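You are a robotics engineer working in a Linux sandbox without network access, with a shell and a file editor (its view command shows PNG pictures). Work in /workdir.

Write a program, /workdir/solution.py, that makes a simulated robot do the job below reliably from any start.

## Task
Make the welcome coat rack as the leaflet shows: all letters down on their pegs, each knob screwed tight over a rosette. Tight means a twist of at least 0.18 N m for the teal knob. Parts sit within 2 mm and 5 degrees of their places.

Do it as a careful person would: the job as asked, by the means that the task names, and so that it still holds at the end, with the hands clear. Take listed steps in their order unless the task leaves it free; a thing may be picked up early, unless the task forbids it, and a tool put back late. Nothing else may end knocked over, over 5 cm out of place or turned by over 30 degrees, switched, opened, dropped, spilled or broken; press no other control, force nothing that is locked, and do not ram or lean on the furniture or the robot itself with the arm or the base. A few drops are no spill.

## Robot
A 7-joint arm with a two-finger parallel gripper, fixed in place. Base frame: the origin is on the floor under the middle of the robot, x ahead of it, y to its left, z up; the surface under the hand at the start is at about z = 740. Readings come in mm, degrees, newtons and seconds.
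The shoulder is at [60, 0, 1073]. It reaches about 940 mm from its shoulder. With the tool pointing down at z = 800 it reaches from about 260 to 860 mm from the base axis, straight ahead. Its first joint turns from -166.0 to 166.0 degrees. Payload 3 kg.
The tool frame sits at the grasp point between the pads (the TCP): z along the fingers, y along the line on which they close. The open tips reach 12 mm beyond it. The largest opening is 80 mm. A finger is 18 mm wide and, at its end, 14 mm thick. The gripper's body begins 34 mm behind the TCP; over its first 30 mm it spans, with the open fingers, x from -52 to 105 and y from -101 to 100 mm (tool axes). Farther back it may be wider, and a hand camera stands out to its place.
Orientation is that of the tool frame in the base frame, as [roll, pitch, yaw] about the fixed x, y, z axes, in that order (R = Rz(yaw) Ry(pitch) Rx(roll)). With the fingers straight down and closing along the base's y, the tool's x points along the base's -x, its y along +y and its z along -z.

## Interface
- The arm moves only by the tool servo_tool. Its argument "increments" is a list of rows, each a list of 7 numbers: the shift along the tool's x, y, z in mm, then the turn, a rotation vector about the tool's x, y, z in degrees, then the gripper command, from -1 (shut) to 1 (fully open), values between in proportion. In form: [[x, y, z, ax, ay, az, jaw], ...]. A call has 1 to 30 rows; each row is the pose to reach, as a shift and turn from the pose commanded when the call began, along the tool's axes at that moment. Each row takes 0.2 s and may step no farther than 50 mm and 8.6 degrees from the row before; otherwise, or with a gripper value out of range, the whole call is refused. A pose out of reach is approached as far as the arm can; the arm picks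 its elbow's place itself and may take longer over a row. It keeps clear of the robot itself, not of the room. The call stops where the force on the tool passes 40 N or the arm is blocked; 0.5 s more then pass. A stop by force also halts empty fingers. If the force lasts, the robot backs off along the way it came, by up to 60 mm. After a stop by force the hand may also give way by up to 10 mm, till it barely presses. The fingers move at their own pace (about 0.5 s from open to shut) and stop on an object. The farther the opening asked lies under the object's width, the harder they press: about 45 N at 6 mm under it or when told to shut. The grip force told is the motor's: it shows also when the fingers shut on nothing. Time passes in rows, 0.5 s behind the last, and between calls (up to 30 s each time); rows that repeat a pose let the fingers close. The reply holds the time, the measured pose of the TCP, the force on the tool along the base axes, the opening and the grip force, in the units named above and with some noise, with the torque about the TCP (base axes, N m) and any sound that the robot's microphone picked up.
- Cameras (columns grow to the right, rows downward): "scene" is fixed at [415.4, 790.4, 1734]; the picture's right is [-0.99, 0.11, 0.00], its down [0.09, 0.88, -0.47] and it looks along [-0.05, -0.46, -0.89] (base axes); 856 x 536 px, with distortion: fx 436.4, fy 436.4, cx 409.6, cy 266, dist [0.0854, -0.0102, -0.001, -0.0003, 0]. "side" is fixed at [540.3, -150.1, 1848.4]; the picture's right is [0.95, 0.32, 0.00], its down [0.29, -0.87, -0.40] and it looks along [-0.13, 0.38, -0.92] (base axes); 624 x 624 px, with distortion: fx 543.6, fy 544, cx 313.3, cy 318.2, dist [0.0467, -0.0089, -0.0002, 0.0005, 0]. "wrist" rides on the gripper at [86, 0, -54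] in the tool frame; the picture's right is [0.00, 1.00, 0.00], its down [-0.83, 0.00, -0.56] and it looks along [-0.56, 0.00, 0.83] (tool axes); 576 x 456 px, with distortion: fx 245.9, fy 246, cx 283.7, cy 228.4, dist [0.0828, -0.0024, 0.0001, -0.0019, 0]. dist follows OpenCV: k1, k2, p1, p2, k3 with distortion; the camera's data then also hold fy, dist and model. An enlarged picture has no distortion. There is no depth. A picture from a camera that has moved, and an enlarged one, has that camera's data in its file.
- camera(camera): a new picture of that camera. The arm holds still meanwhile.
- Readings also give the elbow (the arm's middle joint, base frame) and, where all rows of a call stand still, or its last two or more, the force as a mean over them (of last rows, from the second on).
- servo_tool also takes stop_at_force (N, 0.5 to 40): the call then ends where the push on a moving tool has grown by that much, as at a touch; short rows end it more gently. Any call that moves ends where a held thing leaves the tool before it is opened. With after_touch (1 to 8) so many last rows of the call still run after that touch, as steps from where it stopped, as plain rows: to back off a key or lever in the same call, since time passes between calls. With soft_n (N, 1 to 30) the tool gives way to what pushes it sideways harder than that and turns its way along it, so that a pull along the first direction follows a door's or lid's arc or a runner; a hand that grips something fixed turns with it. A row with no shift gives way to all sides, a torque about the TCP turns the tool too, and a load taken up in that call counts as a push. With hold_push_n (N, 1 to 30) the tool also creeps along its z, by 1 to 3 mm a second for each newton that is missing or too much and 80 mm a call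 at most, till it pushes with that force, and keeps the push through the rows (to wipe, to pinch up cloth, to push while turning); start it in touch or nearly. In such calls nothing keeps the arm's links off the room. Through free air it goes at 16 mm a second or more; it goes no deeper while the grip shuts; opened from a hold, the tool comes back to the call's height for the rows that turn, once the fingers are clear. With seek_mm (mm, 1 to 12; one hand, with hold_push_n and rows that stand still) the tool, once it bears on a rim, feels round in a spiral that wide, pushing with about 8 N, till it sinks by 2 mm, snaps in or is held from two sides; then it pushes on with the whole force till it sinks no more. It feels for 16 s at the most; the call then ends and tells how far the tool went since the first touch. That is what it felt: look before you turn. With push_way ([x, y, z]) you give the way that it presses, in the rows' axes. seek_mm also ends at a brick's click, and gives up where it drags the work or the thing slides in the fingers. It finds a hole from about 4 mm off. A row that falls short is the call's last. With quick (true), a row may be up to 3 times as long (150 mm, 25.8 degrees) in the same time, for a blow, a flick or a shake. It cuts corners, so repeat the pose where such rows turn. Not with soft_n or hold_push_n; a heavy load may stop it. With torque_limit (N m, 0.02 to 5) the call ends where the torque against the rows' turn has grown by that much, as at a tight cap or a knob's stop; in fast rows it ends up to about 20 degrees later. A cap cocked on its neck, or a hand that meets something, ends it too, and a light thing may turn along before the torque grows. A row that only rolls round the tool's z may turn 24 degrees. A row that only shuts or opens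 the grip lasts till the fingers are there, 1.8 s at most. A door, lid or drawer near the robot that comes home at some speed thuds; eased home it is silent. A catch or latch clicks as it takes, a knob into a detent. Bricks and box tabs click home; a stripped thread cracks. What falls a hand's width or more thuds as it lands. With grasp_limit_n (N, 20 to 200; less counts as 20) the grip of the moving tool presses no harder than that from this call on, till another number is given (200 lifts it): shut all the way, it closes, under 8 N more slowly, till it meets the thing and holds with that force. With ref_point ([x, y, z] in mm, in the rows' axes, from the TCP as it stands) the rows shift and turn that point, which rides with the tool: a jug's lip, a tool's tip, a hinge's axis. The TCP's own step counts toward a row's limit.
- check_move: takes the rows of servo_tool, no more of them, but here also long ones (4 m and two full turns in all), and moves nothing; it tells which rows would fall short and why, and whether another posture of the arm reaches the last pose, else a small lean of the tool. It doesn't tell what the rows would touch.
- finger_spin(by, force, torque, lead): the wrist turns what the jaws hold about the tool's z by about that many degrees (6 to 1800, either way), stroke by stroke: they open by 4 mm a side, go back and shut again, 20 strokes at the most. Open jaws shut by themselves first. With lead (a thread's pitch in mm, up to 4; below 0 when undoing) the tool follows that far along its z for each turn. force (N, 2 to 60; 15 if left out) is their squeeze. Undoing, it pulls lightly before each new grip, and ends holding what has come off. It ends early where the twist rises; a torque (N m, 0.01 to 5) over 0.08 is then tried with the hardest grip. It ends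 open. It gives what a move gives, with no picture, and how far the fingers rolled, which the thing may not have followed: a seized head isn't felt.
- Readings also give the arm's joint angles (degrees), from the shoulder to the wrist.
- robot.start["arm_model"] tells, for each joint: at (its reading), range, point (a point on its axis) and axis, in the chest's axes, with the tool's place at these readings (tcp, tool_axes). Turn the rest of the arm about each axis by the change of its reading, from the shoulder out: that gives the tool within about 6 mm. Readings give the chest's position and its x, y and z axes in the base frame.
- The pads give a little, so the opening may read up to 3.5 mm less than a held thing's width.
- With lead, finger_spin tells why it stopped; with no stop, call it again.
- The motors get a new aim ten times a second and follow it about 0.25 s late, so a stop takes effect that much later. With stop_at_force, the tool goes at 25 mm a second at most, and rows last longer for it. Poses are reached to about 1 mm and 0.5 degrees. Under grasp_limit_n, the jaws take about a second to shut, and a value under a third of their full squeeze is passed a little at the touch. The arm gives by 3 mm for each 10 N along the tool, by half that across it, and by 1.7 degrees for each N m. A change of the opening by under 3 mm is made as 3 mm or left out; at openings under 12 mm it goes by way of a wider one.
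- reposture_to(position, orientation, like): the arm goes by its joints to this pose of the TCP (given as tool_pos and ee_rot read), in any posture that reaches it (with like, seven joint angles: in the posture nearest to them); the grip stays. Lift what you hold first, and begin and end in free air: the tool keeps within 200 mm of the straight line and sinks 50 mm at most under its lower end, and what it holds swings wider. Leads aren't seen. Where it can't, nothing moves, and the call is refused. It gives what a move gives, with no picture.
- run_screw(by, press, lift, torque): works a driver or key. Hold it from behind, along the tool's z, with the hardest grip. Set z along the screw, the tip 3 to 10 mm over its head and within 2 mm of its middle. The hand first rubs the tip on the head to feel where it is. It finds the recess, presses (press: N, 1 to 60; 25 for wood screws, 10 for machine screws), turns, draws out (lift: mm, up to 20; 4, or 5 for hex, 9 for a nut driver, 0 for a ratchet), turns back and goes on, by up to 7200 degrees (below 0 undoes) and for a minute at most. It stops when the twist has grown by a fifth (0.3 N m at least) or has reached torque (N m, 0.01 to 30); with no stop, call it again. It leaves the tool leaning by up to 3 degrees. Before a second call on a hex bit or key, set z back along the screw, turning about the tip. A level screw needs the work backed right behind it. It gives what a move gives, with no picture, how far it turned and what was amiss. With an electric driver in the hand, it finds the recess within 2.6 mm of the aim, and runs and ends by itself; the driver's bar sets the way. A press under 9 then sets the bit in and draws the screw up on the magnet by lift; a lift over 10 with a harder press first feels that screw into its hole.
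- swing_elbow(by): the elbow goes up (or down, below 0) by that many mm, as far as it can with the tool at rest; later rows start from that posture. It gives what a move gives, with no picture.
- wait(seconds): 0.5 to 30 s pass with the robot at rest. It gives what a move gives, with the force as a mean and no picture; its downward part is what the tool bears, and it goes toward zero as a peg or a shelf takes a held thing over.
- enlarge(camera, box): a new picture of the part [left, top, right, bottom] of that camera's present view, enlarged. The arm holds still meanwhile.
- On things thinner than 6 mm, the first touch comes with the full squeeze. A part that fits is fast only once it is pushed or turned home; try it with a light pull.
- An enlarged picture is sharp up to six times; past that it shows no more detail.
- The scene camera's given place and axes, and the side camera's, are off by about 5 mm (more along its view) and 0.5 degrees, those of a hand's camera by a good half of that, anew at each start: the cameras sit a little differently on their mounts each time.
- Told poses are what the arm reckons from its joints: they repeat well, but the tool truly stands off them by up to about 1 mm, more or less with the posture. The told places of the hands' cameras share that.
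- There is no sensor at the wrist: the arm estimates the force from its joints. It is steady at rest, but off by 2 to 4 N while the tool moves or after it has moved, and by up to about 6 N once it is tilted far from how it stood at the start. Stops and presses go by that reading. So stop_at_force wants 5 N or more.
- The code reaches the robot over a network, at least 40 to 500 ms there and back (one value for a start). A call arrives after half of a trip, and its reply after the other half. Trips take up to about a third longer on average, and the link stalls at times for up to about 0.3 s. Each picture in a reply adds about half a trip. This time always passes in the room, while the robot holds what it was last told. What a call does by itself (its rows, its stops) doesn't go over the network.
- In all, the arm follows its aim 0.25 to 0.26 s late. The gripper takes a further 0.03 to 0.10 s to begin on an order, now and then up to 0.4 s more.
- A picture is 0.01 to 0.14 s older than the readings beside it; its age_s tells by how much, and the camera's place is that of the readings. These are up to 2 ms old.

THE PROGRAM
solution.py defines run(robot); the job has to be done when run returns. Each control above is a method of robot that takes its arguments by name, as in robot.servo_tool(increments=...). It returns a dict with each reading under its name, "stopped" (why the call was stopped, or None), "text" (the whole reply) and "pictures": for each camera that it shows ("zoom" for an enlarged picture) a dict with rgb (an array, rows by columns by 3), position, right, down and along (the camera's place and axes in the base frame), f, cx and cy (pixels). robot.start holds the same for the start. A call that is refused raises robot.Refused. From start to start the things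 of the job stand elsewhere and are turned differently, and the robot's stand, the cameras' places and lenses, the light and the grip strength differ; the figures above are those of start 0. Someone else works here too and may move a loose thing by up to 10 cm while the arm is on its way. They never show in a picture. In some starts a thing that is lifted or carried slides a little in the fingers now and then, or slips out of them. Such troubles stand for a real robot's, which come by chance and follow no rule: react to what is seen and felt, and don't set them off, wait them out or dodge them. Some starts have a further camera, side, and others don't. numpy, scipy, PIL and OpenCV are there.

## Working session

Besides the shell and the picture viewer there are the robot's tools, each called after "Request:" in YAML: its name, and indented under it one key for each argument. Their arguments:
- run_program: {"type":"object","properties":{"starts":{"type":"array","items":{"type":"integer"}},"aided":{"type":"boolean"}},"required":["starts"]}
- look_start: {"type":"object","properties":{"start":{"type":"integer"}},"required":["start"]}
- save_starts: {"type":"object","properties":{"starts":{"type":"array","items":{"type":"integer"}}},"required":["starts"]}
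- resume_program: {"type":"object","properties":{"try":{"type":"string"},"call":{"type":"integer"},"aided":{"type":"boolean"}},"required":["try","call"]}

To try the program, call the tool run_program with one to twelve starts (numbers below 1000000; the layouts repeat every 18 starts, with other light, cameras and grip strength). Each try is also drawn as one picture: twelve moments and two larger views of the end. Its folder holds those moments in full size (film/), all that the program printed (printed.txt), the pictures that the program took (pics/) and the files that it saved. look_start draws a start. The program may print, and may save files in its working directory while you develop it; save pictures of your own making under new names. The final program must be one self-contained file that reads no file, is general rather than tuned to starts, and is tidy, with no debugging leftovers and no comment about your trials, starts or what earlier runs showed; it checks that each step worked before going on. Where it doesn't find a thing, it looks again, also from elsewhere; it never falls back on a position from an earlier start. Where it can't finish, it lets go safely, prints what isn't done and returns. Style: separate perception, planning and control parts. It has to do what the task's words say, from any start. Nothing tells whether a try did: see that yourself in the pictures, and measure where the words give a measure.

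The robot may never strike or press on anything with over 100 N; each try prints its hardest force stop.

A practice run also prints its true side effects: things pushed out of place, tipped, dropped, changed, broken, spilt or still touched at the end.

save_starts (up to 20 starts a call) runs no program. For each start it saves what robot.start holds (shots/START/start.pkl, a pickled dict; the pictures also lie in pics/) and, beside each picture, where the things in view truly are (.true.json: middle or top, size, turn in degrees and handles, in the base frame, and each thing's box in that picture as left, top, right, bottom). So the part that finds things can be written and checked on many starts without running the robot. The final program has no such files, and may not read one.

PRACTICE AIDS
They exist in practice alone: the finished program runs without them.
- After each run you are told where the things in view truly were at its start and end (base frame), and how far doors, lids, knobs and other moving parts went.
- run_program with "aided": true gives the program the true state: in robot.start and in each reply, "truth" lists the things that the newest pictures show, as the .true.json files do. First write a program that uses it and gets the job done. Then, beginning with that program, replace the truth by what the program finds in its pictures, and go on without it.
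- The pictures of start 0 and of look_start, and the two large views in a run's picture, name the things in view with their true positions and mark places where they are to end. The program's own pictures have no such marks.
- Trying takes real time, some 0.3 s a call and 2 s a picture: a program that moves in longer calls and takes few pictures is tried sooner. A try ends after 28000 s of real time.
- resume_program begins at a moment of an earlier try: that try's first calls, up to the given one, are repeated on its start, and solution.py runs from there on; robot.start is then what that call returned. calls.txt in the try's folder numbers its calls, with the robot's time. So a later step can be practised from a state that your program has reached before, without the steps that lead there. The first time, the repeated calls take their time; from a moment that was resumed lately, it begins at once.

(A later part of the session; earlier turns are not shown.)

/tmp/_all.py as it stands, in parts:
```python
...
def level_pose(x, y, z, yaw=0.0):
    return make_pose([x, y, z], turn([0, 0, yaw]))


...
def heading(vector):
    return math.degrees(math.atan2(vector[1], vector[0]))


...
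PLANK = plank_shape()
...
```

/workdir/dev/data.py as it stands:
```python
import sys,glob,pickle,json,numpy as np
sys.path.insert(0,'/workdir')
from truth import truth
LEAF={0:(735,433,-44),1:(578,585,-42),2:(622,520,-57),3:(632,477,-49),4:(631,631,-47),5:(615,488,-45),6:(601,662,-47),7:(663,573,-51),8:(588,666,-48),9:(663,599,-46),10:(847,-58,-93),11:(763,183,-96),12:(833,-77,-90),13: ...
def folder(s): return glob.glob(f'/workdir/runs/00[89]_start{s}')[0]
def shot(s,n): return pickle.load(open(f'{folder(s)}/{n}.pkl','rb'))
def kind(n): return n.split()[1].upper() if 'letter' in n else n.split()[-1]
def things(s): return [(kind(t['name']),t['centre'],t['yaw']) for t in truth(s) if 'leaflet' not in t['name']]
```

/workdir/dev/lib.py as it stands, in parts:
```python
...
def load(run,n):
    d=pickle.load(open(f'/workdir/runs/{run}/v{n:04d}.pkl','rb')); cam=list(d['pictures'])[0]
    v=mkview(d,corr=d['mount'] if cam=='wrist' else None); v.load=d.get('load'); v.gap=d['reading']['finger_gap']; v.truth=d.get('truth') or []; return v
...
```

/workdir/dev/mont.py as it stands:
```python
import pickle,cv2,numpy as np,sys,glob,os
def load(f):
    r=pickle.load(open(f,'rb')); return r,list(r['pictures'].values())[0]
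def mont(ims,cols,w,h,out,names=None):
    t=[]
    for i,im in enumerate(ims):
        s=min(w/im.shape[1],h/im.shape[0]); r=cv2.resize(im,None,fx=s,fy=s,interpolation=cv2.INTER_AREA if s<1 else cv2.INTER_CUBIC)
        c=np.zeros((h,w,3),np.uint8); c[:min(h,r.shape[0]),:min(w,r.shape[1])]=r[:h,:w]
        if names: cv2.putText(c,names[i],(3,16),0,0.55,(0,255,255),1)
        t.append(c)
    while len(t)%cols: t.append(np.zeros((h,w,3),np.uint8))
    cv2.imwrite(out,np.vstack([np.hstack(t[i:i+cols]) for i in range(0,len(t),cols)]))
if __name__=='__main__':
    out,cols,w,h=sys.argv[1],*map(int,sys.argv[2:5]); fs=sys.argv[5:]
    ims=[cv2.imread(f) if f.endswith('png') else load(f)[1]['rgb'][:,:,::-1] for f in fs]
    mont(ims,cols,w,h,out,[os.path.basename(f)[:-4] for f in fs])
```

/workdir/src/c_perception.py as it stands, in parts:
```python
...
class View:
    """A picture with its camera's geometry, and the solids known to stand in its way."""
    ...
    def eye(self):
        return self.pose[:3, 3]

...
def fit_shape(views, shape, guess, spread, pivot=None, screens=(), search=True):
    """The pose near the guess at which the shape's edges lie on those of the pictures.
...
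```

Request:
run_program:
  starts: [109,110,111,112,113,114,115,116,117,118]

```text
start 109: the program ran to its end; ended at 1110 s after 326 calls; force stops 0; side effects: none; picture: runs/029_start109/film.png
truly, at the start (base frame, mm): blue plank middle [434.0, 430.0, 761.0], turned -46.0 degrees; wooden w letter middle [34.0, 654.0, 748.0], turned 59.0 degrees; wooden e letter middle [153.0, 504.0, 748.0], turned -74.0 degrees; wooden l letter middle [299.0, 710.0, 748.0], turned -26.0 degrees; wooden c letter middle [144.0, 736.0, 748.0], turned 32.0 degrees; wooden o letter middle [334.0, 332.0, 748.0], turned 134.0 degrees; wooden m letter middle [126.0, 589.0, 748.0], turned -39.0 degrees; wooden e letter middle [398.0, 786.0, 748.0], turned -85.0 degrees; gilt rosette middle [585.0, 123.0, 745.0], turned 163.0 degrees; gilt rosette middle [445.0, 219.0, 745.0], turned -140.0 degrees; gilt rosette middle [647.0, 73.0, 745.0], turned -126.0 degrees; teal knob middle [743.0, 328.0, 758.0], turned -114.0 degrees; teal knob middle [623.0, 210.0, 758.0], turned -166.0 degrees; teal knob middle [700.0, 183.0, 758.0], turned -100.0 degrees
truly, at the end (base frame, mm): blue plank middle [432.0, 427.0, 761.0], turned -46.0 degrees; wooden w letter middle [342.0, 573.0, 770.0], turned -46.0 degrees; wooden e letter middle [387.0, 526.0, 770.0], turned -46.0 degrees; wooden l letter middle [420.0, 492.0, 770.0], turned -46.0 degrees; wooden c letter middle [457.0, 454.0, 770.0], turned -46.0 degrees; wooden o letter middle [498.0, 412.0, 770.0], turned 134.0 degrees; wooden m letter middle [544.0, 363.0, 770.0], turned -46.0 degrees; wooden e letter middle [586.0, 320.0, 770.0], turned -46.0 degrees; gilt rosette middle [302.0, 503.0, 767.0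], turned 104.0 degrees; gilt rosette middle [404.0, 399.0, 767.0], turned -106.0 degrees; gilt rosette middle [505.0, 295.0, 767.0], turned -76.0 degrees; teal knob middle [504.0, 295.0, 790.0], turned -58.0 degrees; teal knob middle [404.0, 399.0, 790.0], turned -164.0 degrees; teal knob middle [303.0, 504.0, 790.0], turned -51.0 degrees; coat rack leaflet middle [578.0, 585.0, 873.0], turned -42.0 degrees
The coat rack is finished.

start 110: the program ran to its end; ended at 1196 s after 370 calls; force stops 0; side effects: none; picture: runs/029_start110/film.png
truly, at the start (base frame, mm): blue plank middle [365.0, 378.0, 761.0], turned -46.0 degrees; wooden w letter middle [238.0, 671.0, 748.0], turned -47.0 degrees; wooden e letter middle [39.0, 592.0, 748.0], turned -72.0 degrees; wooden l letter middle [283.0, 835.0, 748.0], turned -78.0 degrees; wooden c letter middle [132.0, 723.0, 748.0], turned 68.0 degrees; wooden o letter middle [126.0, 558.0, 748.0], turned -141.0 degrees; wooden m letter middle [358.0, 770.0, 748.0], turned 171.0 degrees; wooden e letter middle [322.0, 639.0, 748.0], turned -16.0 degrees; gilt rosette middle [563.0, 163.0, 745.0], turned -30.0 degrees; gilt rosette middle [442.0, 86.0, 745.0], turned -96.0 degrees; gilt rosette middle [588.0, 78.0, 745.0], turned 48.0 degrees; teal knob middle [580.0, -11.0, 758.0], turned -132.0 degrees; teal knob middle [770.0, 199.0, 758.0], turned 18.0 degrees; teal knob middle [662.0, 118.0, 758.0], turned -96.0 degrees; coat rack leaflet middle [622.0, 519.0, 873.0], turned -57.0 degrees
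truly, at the end (base frame, mm): blue plank middle [364.0, 375.0, 761.0], turned -46.0 degrees; wooden w letter middle [273.0, 521.0, 770.0], turned -46.0 degrees; wooden e letter middle [517.0, 268.0, 770.0], turned -46.0 degrees; wooden l letter middle [352.0, 439.0, 770.0], turned -46.0 degrees; wooden c letter middle [388.0, 401.0, 770.0], turned -46.0 degrees; wooden o letter middle [429.0, 359.0, 770.0], turned 134.0 degrees; wooden m letter middle [475.0, 311.0, 770.0], turned -46.0 degrees; wooden e letter middle [318.0, 474.0, 770.0], turned -46.0 degrees; gilt rosette middle [436.0, 243.0, 767.0], turned -17.0 degrees; gilt rosette middle [335.0, 346.0, 767.0], turned -46.0 degrees; gilt rosette middle [234.0, 451.0, 767.0], turned 164.0 degrees; teal knob middle [335.0, 347.0, 790.0], turned -77.0 degrees; teal knob middle [436.0, 242.0, 790.0], turned 28.0 degrees; teal knob middle [234.0, 451.0, 790.0], turned -48.0 degrees; coat rack leaflet middle [622.0, 519.0, 873.0], turned -57.0 degrees
The coat rack is finished.

start 111: the program ran to its end; ended at 1107 s after 363 calls; force stops 0; side effects: none; picture: runs/029_start111/film.png
truly, at the start (base frame, mm): blue plank middle [460.0, 318.0, 761.0], turned -45.0 degrees; wooden w letter middle [357.0, 792.0, 748.0], turned -93.0 degrees; wooden e letter middle [143.0, 548.0, 748.0], turned -13.0 degrees; wooden l letter middle [211.0, 512.0, 748.0], turned 143.0 degrees; wooden c letter middle [369.0, 678.0, 748.0], turned 130.0 degrees; wooden o letter middle [261.0, 293.0, 748.0], turned 133.0 degrees; wooden m letter middle [206.0, 383.0, 748.0], turned -54.0 degrees; wooden e letter middle [304.0, 574.0, 748.0], turned 135.0 degrees; gilt rosette middle [680.0, 43.0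, 745.0], turned 52.0 degrees; gilt rosette middle [887.0, 144.0, 745.0], turned -143.0 degrees; gilt rosette middle [732.0, 143.0, 745.0], turned 14.0 degrees; teal knob middle [599.0, 31.0, 758.0], turned -157.0 degrees; teal knob middle [505.0, 64.0, 758.0], turned -123.0 degrees; teal knob middle [807.0, 241.0, 758.0], turned -80.0 degrees
truly, at the end (base frame, mm): blue plank middle [458.0, 317.0, 761.0], turned -45.0 degrees; wooden w letter middle [364.0, 461.0, 770.0], turned -45.0 degrees; wooden e letter middle [411.0, 415.0, 770.0], turned -45.0 degrees; wooden l letter middle [445.0, 381.0, 770.0], turned -45.0 degrees; wooden c letter middle [482.0, 344.0, 770.0], turned -45.0 degrees; wooden o letter middle [524.0, 302.0, 770.0], turned 135.0 degrees; wooden m letter middle [572.0, 255.0, 770.0], turned -45.0 degrees; wooden e letter middle [614.0, 212.0, 770.0], turned -45.0 degrees; gilt rosette middle [328.0, 391.0, 767.0], turned 165.0 degrees; gilt rosette middle [532.0, 185.0, 767.0], turned -105.0 degrees; gilt rosette middle [429.0, 288.0, 767.0], turned 15.0 degrees; teal knob middle [430.0, 288.0, 790.0], turned -139.0 degrees; teal knob middle [327.0, 391.0, 790.0], turned -103.0 degrees; teal knob middle [533.0, 186.0, 790.0], turned -162.0 degrees; coat rack leaflet middle [632.0, 477.0, 873.0], turned -49.0 degrees
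The coat rack is finished.

start 112: the program ran to its end; ended at 1160 s after 397 calls; force stops 0; side effects: none; picture: runs/029_start112/film.png
truly, at the start (base frame, mm): blue plank middle [459.0, 389.0, 761.0], turned -45.0 degrees; wooden w letter middle [212.0, 437.0, 748.0], turned -30.0 degrees; wooden e letter middle [124.0, 646.0, 748.0], turned 159.0 degrees; wooden l letter middle [169.0, 518.0, 748.0], turned -153.0 degrees; wooden c letter middle [200.0, 608.0, 748.0], turned 162.0 degrees; wooden o letter middle [271.0, 781.0, 748.0], turned -49.0 degrees; wooden m letter middle [452.0, 576.0, 748.0], turned -137.0 degrees; wooden e letter middle [349.0, 670.0, 748.0], turned -35.0 degrees; gilt rosette middle [727.0, 63.0, 745.0], turned -119.0 degrees; gilt rosette middle [832.0, 216.0, 745.0], turned -33.0 degrees; gilt rosette middle [487.0, 161.0, 745.0], turned 168.0 degrees; teal knob middle [811.0, 295.0, 758.0], turned -12.0 degrees; teal knob middle [663.0, 100.0, 758.0], turned -105.0 degrees; teal knob middle [628.0, 419.0, 758.0], turned 104.0 degrees
truly, at the end (base frame, mm): blue plank middle [459.0, 388.0, 761.0], turned -45.0 degrees; wooden w letter middle [365.0, 532.0, 770.0], turned -45.0 degrees; wooden e letter middle [614.0, 283.0, 770.0], turned -45.0 degrees; wooden l letter middle [446.0, 452.0, 770.0], turned -45.0 degrees; wooden c letter middle [483.0, 415.0, 770.0], turned -45.0 degrees; wooden o letter middle [525.0, 373.0, 770.0], turned -45.0 degrees; wooden m letter middle [572.0, 326.0, 770.0], turned -45.0 degrees; wooden e letter middle [412.0, 486.0, 770.0], turned -45.0 degrees; gilt rosette middle [431.0, 360.0, 767.0], turned -45.0 degrees; gilt rosette middle [533.0, 256.0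, 767.0], turned -15.0 degrees; gilt rosette middle [329.0, 461.0, 767.0], turned 135.0 degrees; teal knob middle [534.0, 257.0, 790.0], turned -22.0 degrees; teal knob middle [431.0, 359.0, 790.0], turned -99.0 degrees; teal knob middle [328.0, 462.0, 790.0], turned 109.0 degrees; coat rack leaflet middle [631.0, 631.0, 873.0], turned -47.0 degrees
The coat rack is finished.

start 113: the program ran to its end; ended at 1079 s after 336 calls; force stops 0; side effects: none; picture: runs/029_start113/film.png
truly, at the start (base frame, mm): blue plank middle [435.0, 376.0, 761.0], turned -44.0 degrees; wooden w letter middle [213.0, 664.0, 748.0], turned 179.0 degrees; wooden e letter middle [7.0, 575.0, 748.0], turned -119.0 degrees; wooden l letter middle [224.0, 365.0, 748.0], turned 149.0 degrees; wooden c letter middle [103.0, 616.0, 748.0], turned 58.0 degrees; wooden o letter middle [247.0, 820.0, 748.0], turned -174.0 degrees; wooden m letter middle [392.0, 751.0, 748.0], turned 71.0 degrees; wooden e letter middle [136.0, 712.0, 748.0], turned 126.0 degrees; gilt rosette middle [312.0, 291.0, 745.0], turned -45.0 degrees; gilt rosette middle [787.0, 257.0, 745.0], turned -96.0 degrees; gilt rosette middle [480.0, 138.0, 745.0], turned 109.0 degrees; teal knob middle [632.0, 62.0, 758.0], turned 107.0 degrees; teal knob middle [551.0, 97.0, 758.0], turned 84.0 degrees; teal knob middle [413.0, 199.0, 758.0], turned 59.0 degrees
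truly, at the end (base frame, mm): blue plank middle [432.0, 374.0, 761.0], turned -44.0 degrees; wooden w letter middle [338.0, 518.0, 770.0], turned -44.0 degrees; wooden e letter middle [384.0, 473.0, 770.0], turned -44.0 degrees; wooden l letter middle [419.0, 438.0, 770.0], turned -45.0 degrees; wooden c letter middle [456.0, 402.0, 770.0], turned -44.0 degrees; wooden o letter middle [498.0, 360.0, 770.0], turned 136.0 degrees; wooden m letter middle [546.0, 313.0, 770.0], turned -45.0 degrees; wooden e letter middle [589.0, 271.0, 770.0], turned -44.0 degrees; gilt rosette middle [300.0, 447.0, 767.0], turned 15.0 degrees; gilt rosette middle [508.0, 244.0, 767.0], turned -164.0 degrees; gilt rosette middle [404.0, 345.0, 767.0], turned 136.0 degrees; teal knob middle [404.0, 346.0, 790.0], turned 160.0 degrees; teal knob middle [508.0, 244.0, 790.0], turned 110.0 degrees; teal knob middle [301.0, 447.0, 790.0], turned 79.0 degrees; coat rack leaflet middle [615.0, 488.0, 873.0], turned -45.0 degrees
The coat rack is finished.

start 114: the program ran to its end; ended at 1045 s after 325 calls; force stops 0; side effects: none; picture: runs/029_start114/film.png
truly, at the start (base frame, mm): blue plank middle [420.0, 480.0, 761.0], turned -52.0 degrees; wooden w letter middle [310.0, 338.0, 748.0], turned 32.0 degrees; wooden e letter middle [27.0, 673.0, 748.0], turned -107.0 degrees; wooden l letter middle [138.0, 544.0, 748.0], turned -134.0 degrees; wooden c letter middle [253.0, 797.0, 748.0], turned 51.0 degrees; wooden o letter middle [177.0, 846.0, 748.0], turned -74.0 degrees; wooden m letter middle [175.0, 685.0, 748.0], turned 31.0 degrees; wooden e letter middle [117.0, 752.0, 748.0], turned -77.0 degrees; gilt rosette middle [635.0, 250.0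, 745.0], turned 109.0 degrees; gilt rosette middle [561.0, 173.0, 745.0], turned 88.0 degrees; gilt rosette middle [693.0, 306.0, 745.0], turned -165.0 degrees; teal knob middle [599.0, 106.0, 758.0], turned 158.0 degrees; teal knob middle [795.0, 279.0, 758.0], turned 139.0 degrees; teal knob middle [717.0, 398.0, 758.0], turned -178.0 degrees; coat rack leaflet middle [601.0, 662.0, 873.0], turned -47.0 degrees
truly, at the end (base frame, mm): blue plank middle [420.0, 478.0, 761.0], turned -52.0 degrees; wooden w letter middle [345.0, 633.0, 770.0], turned -52.0 degrees; wooden e letter middle [561.0, 355.0, 770.0], turned -52.0 degrees; wooden l letter middle [415.0, 543.0, 770.0], turned -52.0 degrees; wooden c letter middle [447.0, 502.0, 770.0], turned -52.0 degrees; wooden o letter middle [482.0, 455.0, 770.0], turned -52.0 degrees; wooden m letter middle [524.0, 402.0, 770.0], turned -52.0 degrees; wooden e letter middle [385.0, 582.0, 770.0], turned -52.0 degrees; gilt rosette middle [388.0, 453.0, 767.0], turned 128.0 degrees; gilt rosette middle [476.0, 339.0, 767.0], turned 128.0 degrees; gilt rosette middle [299.0, 567.0, 767.0], turned 158.0 degrees; teal knob middle [299.0, 568.0, 790.0], turned -135.0 degrees; teal knob middle [477.0, 338.0, 790.0], turned 158.0 degrees; teal knob middle [388.0, 453.0, 790.0], turned 160.0 degrees; coat rack leaflet middle [601.0, 662.0, 873.0], turned -47.0 degrees
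The coat rack is finished.

start 115: the program ran to its end; ended at 1133 s after 339 calls; force stops 1, the hardest at 40 N; side effects: none; picture: runs/029_start115/film.png
truly, at the start (base frame, mm): blue plank middle [498.0, 373.0, 761.0], turned -39.0 degrees; wooden w letter middle [305.0, 602.0, 748.0], turned -34.0 degrees; wooden e letter middle [85.0, 602.0, 748.0], turned -106.0 degrees; wooden l letter middle [143.0, 492.0, 748.0], turned 138.0 degrees; wooden c letter middle [236.0, 710.0, 748.0], turned 179.0 degrees; wooden o letter middle [422.0, 757.0, 748.0], turned -131.0 degrees; wooden m letter middle [306.0, 343.0, 748.0], turned -36.0 degrees; wooden e letter middle [222.0, 568.0, 748.0], turned 19.0 degrees; gilt rosette middle [599.0, 59.0, 745.0], turned 169.0 degrees; gilt rosette middle [496.0, 139.0, 745.0], turned 146.0 degrees; gilt rosette middle [765.0, 222.0, 745.0], turned 75.0 degrees; teal knob middle [686.0, 12.0, 758.0], turned 88.0 degrees; teal knob middle [701.0, 111.0, 758.0], turned 88.0 degrees; teal knob middle [781.0, 325.0, 758.0], turned 25.0 degrees
truly, at the end (base frame, mm): blue plank middle [488.0, 367.0, 761.0], turned -37.0 degrees; wooden w letter middle [375.0, 497.0, 770.0], turned -37.0 degrees; wooden e letter middle [656.0, 284.0, 770.0], turned -37.0 degrees; wooden l letter middle [466.0, 428.0, 770.0], turned -37.0 degrees; wooden c letter middle [508.0, 396.0, 770.0], turned -37.0 degrees; wooden o letter middle [555.0, 361.0, 770.0], turned 143.0 degrees; wooden m letter middle [608.0, 321.0, 770.0], turned -37.0 degrees; wooden e letter middle [427.0, 458.0, 770.0], turned -37.0 degrees; gilt rosette middle [347.0, 422.0, 767.0], turned -97.0 degrees; gilt rosette middle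 [579.0, 247.0, 767.0], turned 173.0 degrees; gilt rosette middle [464.0, 334.0, 767.0], turned 113.0 degrees; teal knob middle [463.0, 335.0, 790.0], turned 142.0 degrees; teal knob middle [348.0, 422.0, 790.0], turned 121.0 degrees; teal knob middle [579.0, 247.0, 790.0], turned 85.0 degrees; coat rack leaflet middle [663.0, 573.0, 873.0], turned -51.0 degrees
The coat rack is finished.

start 116: the program ran to its end; ended at 1173 s after 344 calls; force stops 0; side effects: none; picture: runs/029_start116/film.png
truly, at the start (base frame, mm): blue plank middle [389.0, 460.0, 761.0], turned -45.0 degrees; wooden w letter middle [218.0, 751.0, 748.0], turned -33.0 degrees; wooden e letter middle [111.0, 513.0, 748.0], turned -126.0 degrees; wooden l letter middle [148.0, 795.0, 748.0], turned -58.0 degrees; wooden c letter middle [-15.0, 661.0, 748.0], turned 58.0 degrees; wooden o letter middle [315.0, 778.0, 748.0], turned 116.0 degrees; wooden m letter middle [269.0, 386.0, 748.0], turned 107.0 degrees; wooden e letter middle [180.0, 657.0, 748.0], turned -129.0 degrees; gilt rosette middle [648.0, 226.0, 745.0], turned -145.0 degrees; gilt rosette middle [405.0, 246.0, 745.0], turned -78.0 degrees; gilt rosette middle [549.0, 486.0, 745.0], turned -170.0 degrees; teal knob middle [668.0, 316.0, 758.0], turned 119.0 degrees; teal knob middle [707.0, 170.0, 758.0], turned 87.0 degrees; teal knob middle [524.0, 199.0, 758.0], turned -169.0 degrees
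truly, at the end (base frame, mm): blue plank middle [388.0, 459.0, 761.0], turned -45.0 degrees; wooden w letter middle [294.0, 603.0, 770.0], turned -45.0 degrees; wooden e letter middle [341.0, 557.0, 770.0], turned -45.0 degrees; wooden l letter middle [375.0, 523.0, 770.0], turned -45.0 degrees; wooden c letter middle [412.0, 486.0, 770.0], turned -45.0 degrees; wooden o letter middle [453.0, 444.0, 770.0], turned 135.0 degrees; wooden m letter middle [501.0, 397.0, 770.0], turned -45.0 degrees; wooden e letter middle [543.0, 355.0, 770.0], turned -45.0 degrees; gilt rosette middle [257.0, 533.0, 767.0], turned -45.0 degrees; gilt rosette middle [360.0, 431.0, 767.0], turned -45.0 degrees; gilt rosette middle [462.0, 328.0, 767.0], turned 165.0 degrees; teal knob middle [257.0, 533.0, 790.0], turned 168.0 degrees; teal knob middle [462.0, 328.0, 790.0], turned 135.0 degrees; teal knob middle [360.0, 430.0, 790.0], turned -117.0 degrees; coat rack leaflet middle [587.0, 667.0, 873.0], turned -48.0 degrees
The coat rack is finished.

start 117: the program ran to its end; ended at 1320 s after 416 calls; force stops 0; side effects: none; picture: runs/029_start117/film.png
truly, at the start (base frame, mm): blue plank middle [444.0, 399.0, 761.0], turned -48.0 degrees; wooden w letter middle [245.0, 720.0, 748.0], turned -58.0 degrees; wooden e letter middle [180.0, 460.0, 748.0], turned -76.0 degrees; wooden l letter middle [169.0, 657.0, 748.0], turned 114.0 degrees; wooden c letter middle [408.0, 779.0, 748.0], turned -180.0 degrees; wooden o letter middle [218.0, 593.0, 748.0], turned 168.0 degrees; wooden m letter middle [238.0, 393.0, 748.0], turned 113.0 degrees; wooden e letter middle [330.0, 684.0, 748.0], turned 141.0 degrees; gilt rosette middle [698.0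, 45.0, 745.0], turned 153.0 degrees; gilt rosette middle [760.0, 286.0, 745.0], turned 42.0 degrees; gilt rosette middle [848.0, 203.0, 745.0], turned -90.0 degrees; teal knob middle [689.0, 337.0, 758.0], turned 141.0 degrees; teal knob middle [645.0, 124.0, 758.0], turned 138.0 degrees; teal knob middle [574.0, 482.0, 758.0], turned 165.0 degrees
truly, at the end (base frame, mm): blue plank middle [448.0, 390.0, 761.0], turned -48.0 degrees; wooden w letter middle [362.0, 539.0, 770.0], turned -47.0 degrees; wooden e letter middle [405.0, 491.0, 770.0], turned -48.0 degrees; wooden l letter middle [438.0, 455.0, 770.0], turned -48.0 degrees; wooden c letter middle [474.0, 417.0, 770.0], turned -48.0 degrees; wooden o letter middle [513.0, 373.0, 770.0], turned 132.0 degrees; wooden m letter middle [559.0, 323.0, 770.0], turned -48.0 degrees; wooden e letter middle [599.0, 279.0, 770.0], turned -48.0 degrees; gilt rosette middle [321.0, 470.0, 767.0], turned -77.0 degrees; gilt rosette middle [419.0, 363.0, 767.0], turned 73.0 degrees; gilt rosette middle [517.0, 256.0, 767.0], turned -107.0 degrees; teal knob middle [419.0, 363.0, 790.0], turned 157.0 degrees; teal knob middle [321.0, 470.0, 790.0], turned 173.0 degrees; teal knob middle [517.0, 256.0, 790.0], turned 136.0 degrees; coat rack leaflet middle [663.0, 599.0, 873.0], turned -45.0 degrees
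The coat rack is finished.

start 118: the program ran to its end; ended at 1117 s after 331 calls; force stops 0; side effects: none; picture: runs/029_start118/film.png
truly, at the start (base frame, mm): blue plank middle [557.0, -68.0, 761.0], turned -90.0 degrees; wooden w letter middle [693.0, 243.0, 748.0], turned 154.0 degrees; wooden e letter middle [466.0, 361.0, 748.0], turned -8.0 degrees; wooden l letter middle [481.0, 245.0, 748.0], turned 133.0 degrees; wooden c letter middle [793.0, 353.0, 748.0], turned -6.0 degrees; wooden o letter middle [837.0, 217.0, 748.0], turned 107.0 degrees; wooden m letter middle [412.0, -26.0, 748.0], turned -130.0 degrees; wooden e letter middle [557.0, 330.0, 748.0], turned 27.0 degrees; gilt rosette middle [539.0, -365.0, 745.0], turned -62.0 degrees; gilt rosette middle [392.0, -128.0, 745.0], turned 98.0 degrees; gilt rosette middle [456.0, -359.0, 745.0], turned 45.0 degrees; teal knob middle [429.0, -268.0, 758.0], turned 116.0 degrees; teal knob middle [698.0, -151.0, 758.0], turned -18.0 degrees; teal knob middle [699.0, -370.0, 758.0], turned -166.0 degrees
truly, at the end (base frame, mm): blue plank middle [556.0, -68.0, 761.0], turned -90.0 degrees; wooden w letter middle [592.0, 100.0, 770.0], turned -90.0 degrees; wooden e letter middle [592.0, 35.0, 770.0], turned -90.0 degrees; wooden l letter middle [592.0, -13.0, 770.0], turned -90.0 degrees; wooden c letter middle [592.0, -66.0, 770.0], turned -90.0 degrees; wooden o letter middle [592.0, -125.0, 770.0], turned 90.0 degrees; wooden m letter middle [592.0, -192.0, 770.0], turned -90.0 degrees; wooden e letter middle [591.0, -252.0, 770.0], turned -90.0 degrees; gilt rosette middle [516.0, 76.0, 767.0], turned -120.0 degrees; gilt rosette middle [515.0, -213.0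, 767.0], turned 120.0 degrees; gilt rosette middle [516.0, -68.0, 767.0], turned 60.0 degrees; teal knob middle [516.0, -68.0, 790.0], turned 139.0 degrees; teal knob middle [516.0, -213.0, 790.0], turned -22.0 degrees; teal knob middle [516.0, 77.0, 790.0], turned -139.0 degrees; coat rack leaflet middle [847.0, -58.0, 873.0], turned -93.0 degrees
The coat rack is finished.
```

```bash
cd /workdir && cmp solution.py dev/final_v2.py && ls runs/029_start115 runs/029_start115/film && ls runs/029_start115/pics | wc -l && head -5 runs/029_start115/calls.txt && cat runs/029_start115/printed.txt; cat dev/t_pics.py; cat dev/t_when.py
```

```text
runs/029_start115:
calls.txt
film
film.png
pics
printed.txt
solution.py

runs/029_start115/film:
00_0s.png
01_22s.png
02_77s.png
03_102s.png
04_152s.png
05_205s.png
06_284s.png
07_357s.png
08_531s.png
09_757s.png
10_1039s.png
11_1133s.png
120
1 1.9 s servo_tool
2 3.4 s reposture_to
3 3.6 s camera
4 3.9 s camera
5 7.0 s reposture_to
The coat rack is finished.
import sys,glob,cv2,json,numpy as np
from mont import mont
run=sys.argv[1]; calls=[l.split() for l in open(f'/workdir/runs/{run}/calls.txt')]
cams=[int(c[0]) for c in calls if c[-1]=='camera']
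fs=[f for f in sorted(glob.glob(f'/workdir/runs/{run}/pics/*.png')) if '/000_' not in f]
print(len(cams),len(fs),fs[:2])
ims=[]
for n in map(int,sys.argv[2:]):
    f=fs[cams.index(n)]; im=cv2.imread(f); cv2.putText(im,f'#{n}',(5,30),0,1,(0,255,255),2); ims.append(im)
mont(ims,3,432,342,'/tmp/m.png')
from lib import *
import json
from PIL import Image
run=sys.argv[1]; ims=[]
cams=[int(l.split()[0]) for l in open(f'/workdir/runs/{run}/calls.txt') if l.split()[-1]=='camera']; fs=[f for f in sorted(glob.glob(f'/workdir/runs/{run}/pics/*.png')) if '/000_' not in f]
cands={'old':level_pose(460,389,762,-45),'new':level_pose(473,402,762,-42)}
seats=[s for st in leaflet_steps() for s in st]
for n in map(int,sys.argv[2:]):
    f=fs[cams.index(n)][:-4]; p=json.load(open(f+'.json')); p['rgb']=np.array(Image.open(f+'.png').convert('RGB'))
    v=View(p); v.rgb=p['rgb']; out=[]
    for k,g in cands.items():
        ft=fit_shape([v],Rack(seats[:3]),g,np.array([3,3,1.5,.2,.2,.6])); out.append(f'{k} {ft.support:.2f}/{ft.edge_count} {ft.pose[:2,3].round()} {heading(ft.pose[:3,0]):.1f}')
    print(n,'eye',v.eye.round(),*out,sep=' | ')
```

View /workdir/runs/029_start115/film.png

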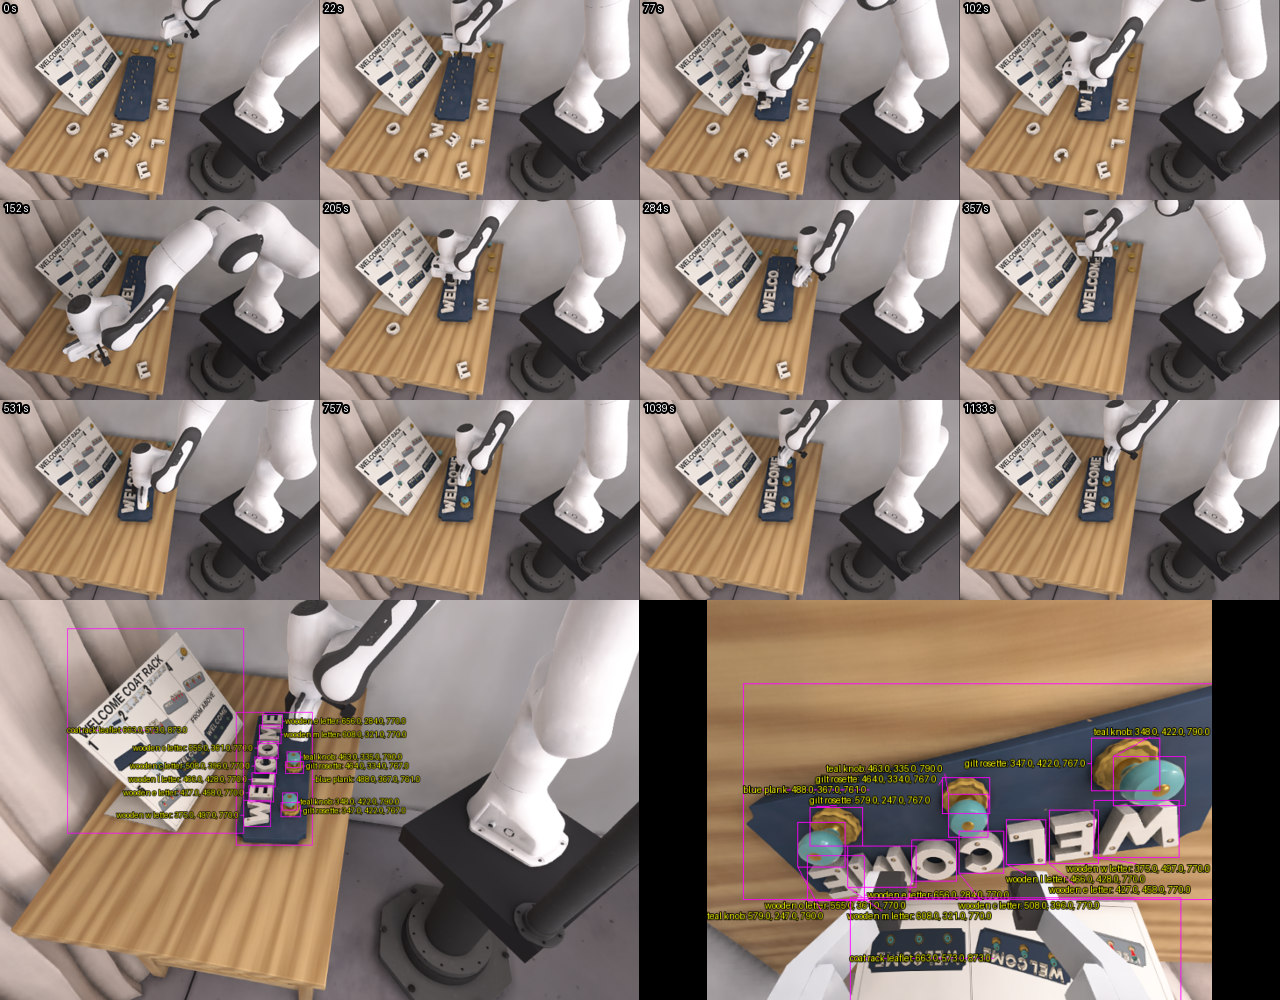

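```bash
cd /workdir/dev && cat lib.py | head -30; cat > t_track.py <<'EOF'
from lib import *
import json
from PIL import Image
run=sys.argv[1]; x,y,yaw=map(float,sys.argv[2:5])
calls=[l.split() for l in open(f'/workdir/runs/{run}/calls.txt')]
cams=[(int(c[0]),c[1]) for c in calls if c[-1]=='camera']; fs=[f for f in sorted(glob.glob(f'/workdir/runs/{run}/pics/*.png')) if '/000_' not in f]
g=level_pose(x,y,762,yaw)
for (n,t),f in zip(cams,fs):
    if 'wrist' not in f: continue
    p=json.load(open(f[:-4]+'.json')); p['rgb']=np.array(Image.open(f).convert('RGB'))
    v=View(p)
    if np.linalg.norm(v.eye[:2]-g[:2,3])>260: continue
    ft=fit_shape([v],PLANK,g,np.array([5,5,1.5,.2,.2,1.]))
    print(n,t,'eye',v.eye.round(),f'{ft.support:.2f}/{ft.edge_count} {ft.pose[:2,3].round()} {heading(ft.pose[:3,0]):.1f}')
EOF
python3 t_track.py 029_start115 493 370 -38; grep -n -v -E 'servo_tool|camera' ../runs/029_start115/calls.txt | tail -20
```

```text
import glob,os,sys
sys.path.insert(0,'/workdir/dev')
_src=''.join(open(f).read() for f in sorted(glob.glob('/workdir/src/*.py')))
open('/tmp/_all.py','w').write(_src)
exec(compile(_src,'/tmp/_all.py','exec'))
from data import *
from mont import mont
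import time
np.set_printoptions(precision=2,suppress=True,linewidth=200)
def tool_of(rd): return make_pose(rd["tool_pos"], Rotation.from_euler("xyz", rd["ee_rot"], degrees=True).as_matrix())
def mkview(r,rd=None,corr=None):
    rd=rd or r['reading']; T=tool_of(rd); p=list(r['pictures'].values())[0]
    v=View(p,None,[b.grown(1.5).at(T) for b in hand_solids(rd['finger_gap'])]); v.rgb=p['rgb']; v.tool=T
    if corr is not None: v.pose=nudged(v.pose,corr) if corr.shape==(6,) else T@corr
    return v
def overlay(v,shape,pose,screens=(),scale=2,im=None,crop=False):
    im=cv2.resize(v.rgb[:,:,::-1],None,fx=scale,fy=scale,interpolation=cv2.INTER_CUBIC) if im is None else im
    px,n,sc,m=expected_edges(v,shape,pose,pose,screens)
    off=nearest_edges(v,px,n,1.5+2.5*sc)
    for p,o,s in zip(px,off,sc):
        c=(0,255,0) if abs(o)<s else (0,0,255) if np.isfinite(o) else (255,0,255)
        q=((p+.5)*scale-.5); cv2.circle(im,(int(q[0]*16),int(q[1]*16)),20,c,-1,cv2.LINE_AA,4)
    if crop:
        lo=np.maximum((px.min(0)-12)*scale,0).astype(int); hi=((px.max(0)+12)*scale).astype(int); im=im[lo[1]:hi[1],lo[0]:hi[0]]
    return im
SH=np.array([60,0,1073.])
def true_plank(s):
    k,c,y=[t for t in things(s) if t[0]=='plank'][0]; return level_pose(c[0],c[1],762,y)
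def load(run,n):
    d=pickle.load(open(f'/workdir/runs/{run}/v{n:04d}.pkl','rb')); cam=list(d['pictures'])[0]
6 7.2 eye [ 328.  226. 1098.] 0.98/485 [498. 375.] -39.5
8 10.1 eye [ 436.  301. 1012.] 0.96/472 [498. 376.] -39.5
10 12.0 eye [436. 301. 941.] 0.79/412 [498. 376.] -39.5
12 16.0 eye [465. 376. 917.] 0.99/212 [496. 374.] -39.6
14 22.5 eye [501. 345. 916.] 0.96/212 [498. 374.] -39.5
16 25.5 eye [ 333.  231. 1099.] 0.97/484 [498. 375.] -39.5
22 33.0 eye [ 451.  366. 1098.] 0.96/376 [497. 375.] -39.5
24 35.6 eye [ 635.  230. 1099.] 0.96/165 [498. 375.] -39.5
30 63.7 eye [393. 542. 852.] 1.00/42 [496. 374.] -39.6
38 75.9 eye [474. 441. 862.] 0.73/175 [496. 374.] -39.5
43 85.5 eye [474. 441. 873.] 0.81/175 [496. 375.] -39.5
54 103.0 eye [504. 416. 862.] 0.68/211 [496. 375.] -39.5
59 113.1 eye [505. 415. 873.] 0.66/213 [496. 374.] -39.6
70 133.6 eye [403. 498. 863.] 0.66/380 [498. 374.] -39.6
78 147.4 eye [399. 501. 872.] 0.74/435 [498. 374.] -39.6
90 170.2 eye [586. 347. 863.] 0.61/345 [496. 375.] -39.5
98 198.2 eye [584. 345. 862.] 0.58/349 [487. 371.] -37.8
103 208.0 eye [575. 341. 870.] 0.61/344 [487. 371.] -37.8
130 255.1 eye [622. 311. 862.] 0.54/368 [487. 371.] -37.8
135 264.6 eye [623. 312. 879.] 0.55/423 [487. 371.] -37.8
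138 270.9 eye [253. 276. 853.] 0.32/314 [487. 376.] -38.1
146 282.9 eye [320. 229. 852.] 0.40/290 [489. 371.] -37.8
154 297.5 eye [443. 164. 851.] 0.38/205 [487. 375.] -37.5
162 310.5 eye [693. 258. 863.] 0.57/370 [487. 371.] -37.8
169 322.5 eye [695. 257. 874.] 0.60/424 [488. 371.] -37.8
181 349.0 eye [584. 342. 864.] 0.73/144 [489. 371.] -37.7
187 360.0 eye [584. 343. 874.] 0.65/149 [490. 371.] -38.0
190 363.9 eye [553. 132. 852.] 0.00/0 [493. 370.] -38.0
198 378.6 eye [280. 377. 872.] 0.43/363 [489. 371.] -37.8
207 393.4 eye [280. 374. 875.] 0.43/362 [488. 371.] -37.7
210 398.6 eye [678. 228. 852.] 0.00/0 [493. 370.] -38.0
218 412.4 eye [396. 285. 873.] 0.31/412 [489. 371.] -37.7
223 423.3 eye [395. 286. 874.] 0.34/413 [488. 371.] -37.7
226 427.0 eye [412. 125. 852.] 0.40/170 [495. 371.] -37.6
233 438.0 eye [510. 197. 873.] 0.39/253 [489. 371.] -37.7
238 448.8 eye [508. 198. 874.] 0.39/251 [488. 371.] -37.5
250 469.0 eye [297. 357. 884.] 0.30/316 [488. 372.] -37.6
271 676.0 eye [286. 368. 898.] 0.30/355 [486. 370.] -37.3
283 696.9 eye [398. 275. 884.] 0.28/423 [488. 370.] -37.3
304 903.4 eye [381. 307. 897.] 0.32/422 [492. 366.] -37.1
308 910.4 eye [709. 375. 866.] 0.82/22 [489. 367.] -37.6
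316 924.5 eye [506. 202. 885.] 0.34/268 [491. 368.] -37.2
336 1127.7 eye [503. 206. 898.] 0.32/278 [490. 368.] -37.3
21:21 32.8 s reposture_to
23:23 35.5 s reposture_to
25:25 38.5 s reposture_to
27:27 59.4 s reposture_to
256:256 530.8 s finger_spin
261:261 588.8 s finger_spin
263:263 643.3 s finger_spin
267:267 659.9 s finger_spin
268:268 672.5 s finger_spin
288:288 757.4 s finger_spin
293:293 814.8 s finger_spin
298:298 873.0 s finger_spin
300:300 887.4 s finger_spin
301:301 900.0 s finger_spin
321:321 983.4 s finger_spin
324:324 1038.7 s finger_spin
327:327 1094.2 s finger_spin
332:332 1112.0 s finger_spin
333:333 1124.5 s finger_spin
339:339 1133.0 s reposture_to
```

```bash
cd /workdir/dev && sed -n 80,106p ../runs/029_start115/calls.txt; python3 t_pics.py 029_start115 78 $(awk '$NF=="camera" && $1>78 && $1<104 {print $1}' ../runs/029_start115/calls.txt); echo; python3 t_track.py 029_start117 446 395 -48 | cut -c1-90
```

```text
80 151.6 s servo_tool
81 151.8 s camera
82 153.2 s servo_tool
83 155.8 s servo_tool
84 157.3 s servo_tool
85 159.0 s servo_tool
86 160.9 s servo_tool
87 167.8 s servo_tool
88 168.9 s servo_tool
89 170.0 s servo_tool
90 170.2 s camera
91 171.7 s servo_tool
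92 174.1 s servo_tool
93 192.8 s servo_tool
94 194.4 s servo_tool
95 195.5 s servo_tool
96 196.7 s servo_tool
97 198.0 s servo_tool
98 198.2 s camera
99 199.9 s servo_tool
100 204.6 s servo_tool
101 206.1 s servo_tool
102 207.8 s servo_tool
103 208.0 s camera
104 214.6 s servo_tool
105 215.7 s servo_tool
106 215.9 s camera
57 57 ['/workdir/runs/029_start115/pics/003_wrist.png', '/workdir/runs/029_start115/pics/004_scene.png']

6 7.2 eye [ 278.  260. 1099.] 0.94/484 [445. 397.] -47.7
8 10.2 eye [ 376.  335. 1015.] 0.95/472 [446. 398.] -47.6
10 12.3 eye [375. 334. 944.] 0.82/401 [448. 399.] -47.7
12 16.5 eye [415. 403. 920.] 1.00/212 [448. 398.] -47.7
14 23.1 eye [447. 368. 920.] 0.96/211 [444. 400.] -47.7
16 26.7 eye [ 280.  261. 1098.] 0.96/483 [445. 397.] -47.7
22 36.2 eye [ 412.  384. 1100.] 0.98/350 [445. 397.] -47.6
24 39.0 eye [ 565.  222. 1099.] 0.96/185 [444. 397.] -47.7
38 81.3 eye [403. 501. 863.] 0.72/135 [448. 399.] -47.6
46 95.7 eye [403. 501. 873.] 0.84/135 [448. 399.] -47.6
49 100.0 eye [201. 380. 851.] 0.92/39 [448. 403.] -47.8
57 113.6 eye [458. 439. 861.] 0.41/213 [441. 400.] -47.8
65 127.7 eye [460. 438. 872.] 0.64/212 [448. 399.] -47.6
76 148.7 eye [372. 536. 862.] 0.63/345 [444. 400.] -47.7
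81 158.5 eye [367. 537. 870.] 0.55/434 [447. 398.] -48.0
107 215.6 eye [402. 477. 861.] 0.61/342 [444. 399.] -47.8
115 229.7 eye [402. 476. 872.] 0.63/344 [445. 399.] -47.8
126 250.1 eye [442. 435. 861.] 0.30/280 [441. 395.] -46.2
135 272.7 eye [442. 435. 862.] 0.52/282 [446. 399.] -47.7
146 303.2 eye [437. 440. 846.] 0.34/282 [448. 389.] -47.1
161 331.9 eye [ 286.  257. 1099.] 0.74/483 [452. 392.] -47.9
165 339.3 eye [ 274.  584. 1099.] 0.67/88 [454. 392.] -47.8
167 341.5 eye [ 417.  380. 1099.] 0.79/345 [451. 392.] -47.8
169 344.3 eye [ 572.  218. 1099.] 0.85/179 [450. 392.] -47.8
175 373.0 eye [305. 592. 850.] 0.91/22 [450. 391.] -47.7
183 388.9 eye [576. 313. 861.] 0.51/343 [454. 393.] -47.8
191 403.1 eye [576. 312. 872.] 0.54/412 [454. 393.] -47.8
194 407.9 eye [282. 295. 850.] 0.55/104 [452. 403.] -47.8
202 424.2 eye [489. 408. 861.] 0.28/207 [451. 397.] -47.8
210 438.0 eye [489. 407. 872.] 0.59/209 [451. 394.] -47.8
213 446.1 eye [401. 630. 851.] 0.66/32 [451. 395.] -46.8
221 463.6 eye [542. 349. 862.] 0.38/144 [444. 383.] -46.0
227 474.7 eye [541. 350. 873.] 0.46/154 [451. 388.] -48.8
238 495.8 eye [278. 402. 869.] 0.37/256 [450. 399.] -47.7
246 510.9 eye [279. 402. 872.] 0.32/250 [451. 396.] -47.8
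256 529.6 eye [376. 293. 872.] 0.35/375 [449. 397.] -48.0
263 543.6 eye [376. 295. 873.] 0.32/373 [453. 393.] -47.7
294 599.1 eye [ 286.  257. 1099.] 0.54/483 [451. 393.] -47.7
298 605.1 eye [ 276.  584. 1099.] 0.69/87 [454. 391.] -47.9
300 607.6 eye [ 419.  380. 1099.] 0.59/345 [452. 392.] -47.8
302 610.5 eye [ 571.  217. 1099.] 0.52/186 [451. 393.] -48.0
308 637.0 eye [633. 230. 851.] 0.00/0 [446. 395.] -48.0
316 650.0 eye [443. 221. 872.] 0.42/240 [448. 397.] -48.0
324 665.4 eye [444. 219. 877.] 0.38/249 [448. 397.] -48.0
336 686.3 eye [284. 397. 882.] 0.37/240 [450. 396.] -47.9
355 887.5 eye [265. 413. 898.] 0.33/312 [449. 393.] -47.5
358 892.6 eye [607. 316. 863.] 0.90/39 [450. 391.] -47.5
365 905.3 eye [357. 307. 882.] 0.31/408 [446. 395.] -47.5
385 1107.2 eye [348. 317. 897.] 0.26/424 [448. 392.] -47.4
388 1111.4 eye [504. 433. 863.] 1.00/33 [445. 394.] -47.3
396 1124.5 eye [444. 211. 884.] 0.30/280 [451. 389.] -47.4
413 1315.0 eye [444. 211. 894.] 0.39/289 [451. 387.] -47.4
```

View /tmp/m.png

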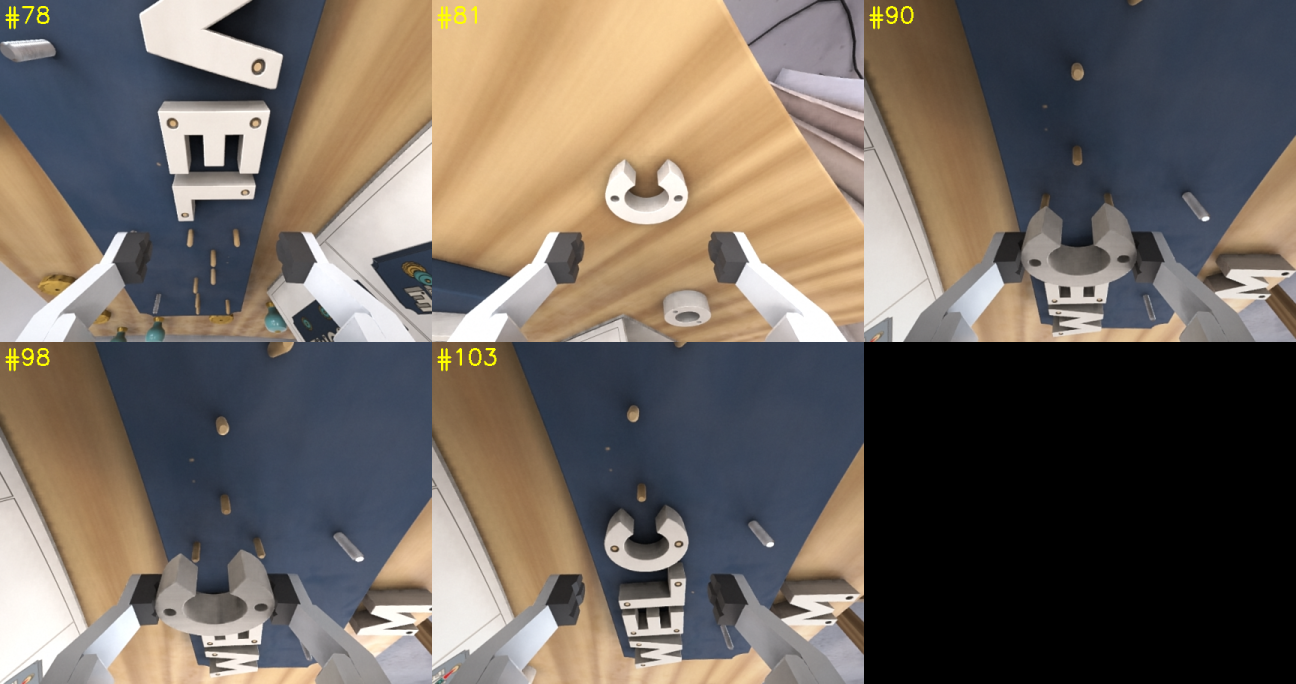

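```bash
cd /workdir/dev && sed -n 116,162p ../runs/029_start117/calls.txt | tr '\n' ';'; python3 t_pics.py 029_start117 $(awk '$NF=="camera" && $1>115 && $1<158 {print $1}' ../runs/029_start117/calls.txt); cat ../runs/029_start117/pics/126_wrist.json 2>/dev/null | head -c 900; ls ../runs/029_start117/pics | head -12
```

```text
116 232.7 s servo_tool;117 234.0 s servo_tool;118 234.4 s camera;119 236.4 s servo_tool;120 239.0 s servo_tool;121 240.5 s servo_tool;122 242.3 s servo_tool;123 244.3 s servo_tool;124 248.7 s servo_tool;125 249.8 s servo_tool;126 250.1 s camera;127 251.8 s servo_tool;128 253.2 s servo_tool;129 254.6 s servo_tool;130 256.6 s servo_tool;131 268.5 s servo_tool;132 270.0 s servo_tool;133 271.2 s servo_tool;134 272.4 s servo_tool;135 272.7 s camera;136 274.5 s servo_tool;137 275.9 s servo_tool;138 277.2 s servo_tool;139 278.6 s servo_tool;140 280.8 s servo_tool;141 298.0 s servo_tool;142 299.4 s servo_tool;143 300.5 s servo_tool;144 301.8 s servo_tool;145 302.9 s servo_tool;146 303.2 s camera;147 305.1 s servo_tool;148 309.5 s servo_tool;149 310.9 s servo_tool;150 311.1 s camera;151 312.9 s servo_tool;152 315.9 s servo_tool;153 317.9 s servo_tool;154 319.4 s servo_tool;155 321.2 s servo_tool;156 323.1 s servo_tool;157 324.5 s servo_tool;158 327.2 s servo_tool;159 329.9 s reposture_to;160 331.6 s reposture_to;161 331.9 s camera;162 335.5 s reposture_to;74 74 ['/workdir/runs/029_start117/pics/003_wrist.png', '/workdir/runs/029_start117/pics/004_scene.png']
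000_scene.json
000_scene.png
000_side.json
000_side.png
000_wrist.json
000_wrist.png
003_wrist.json
003_wrist.png
004_scene.json
004_scene.png
006_wrist.json
006_wrist.png
```

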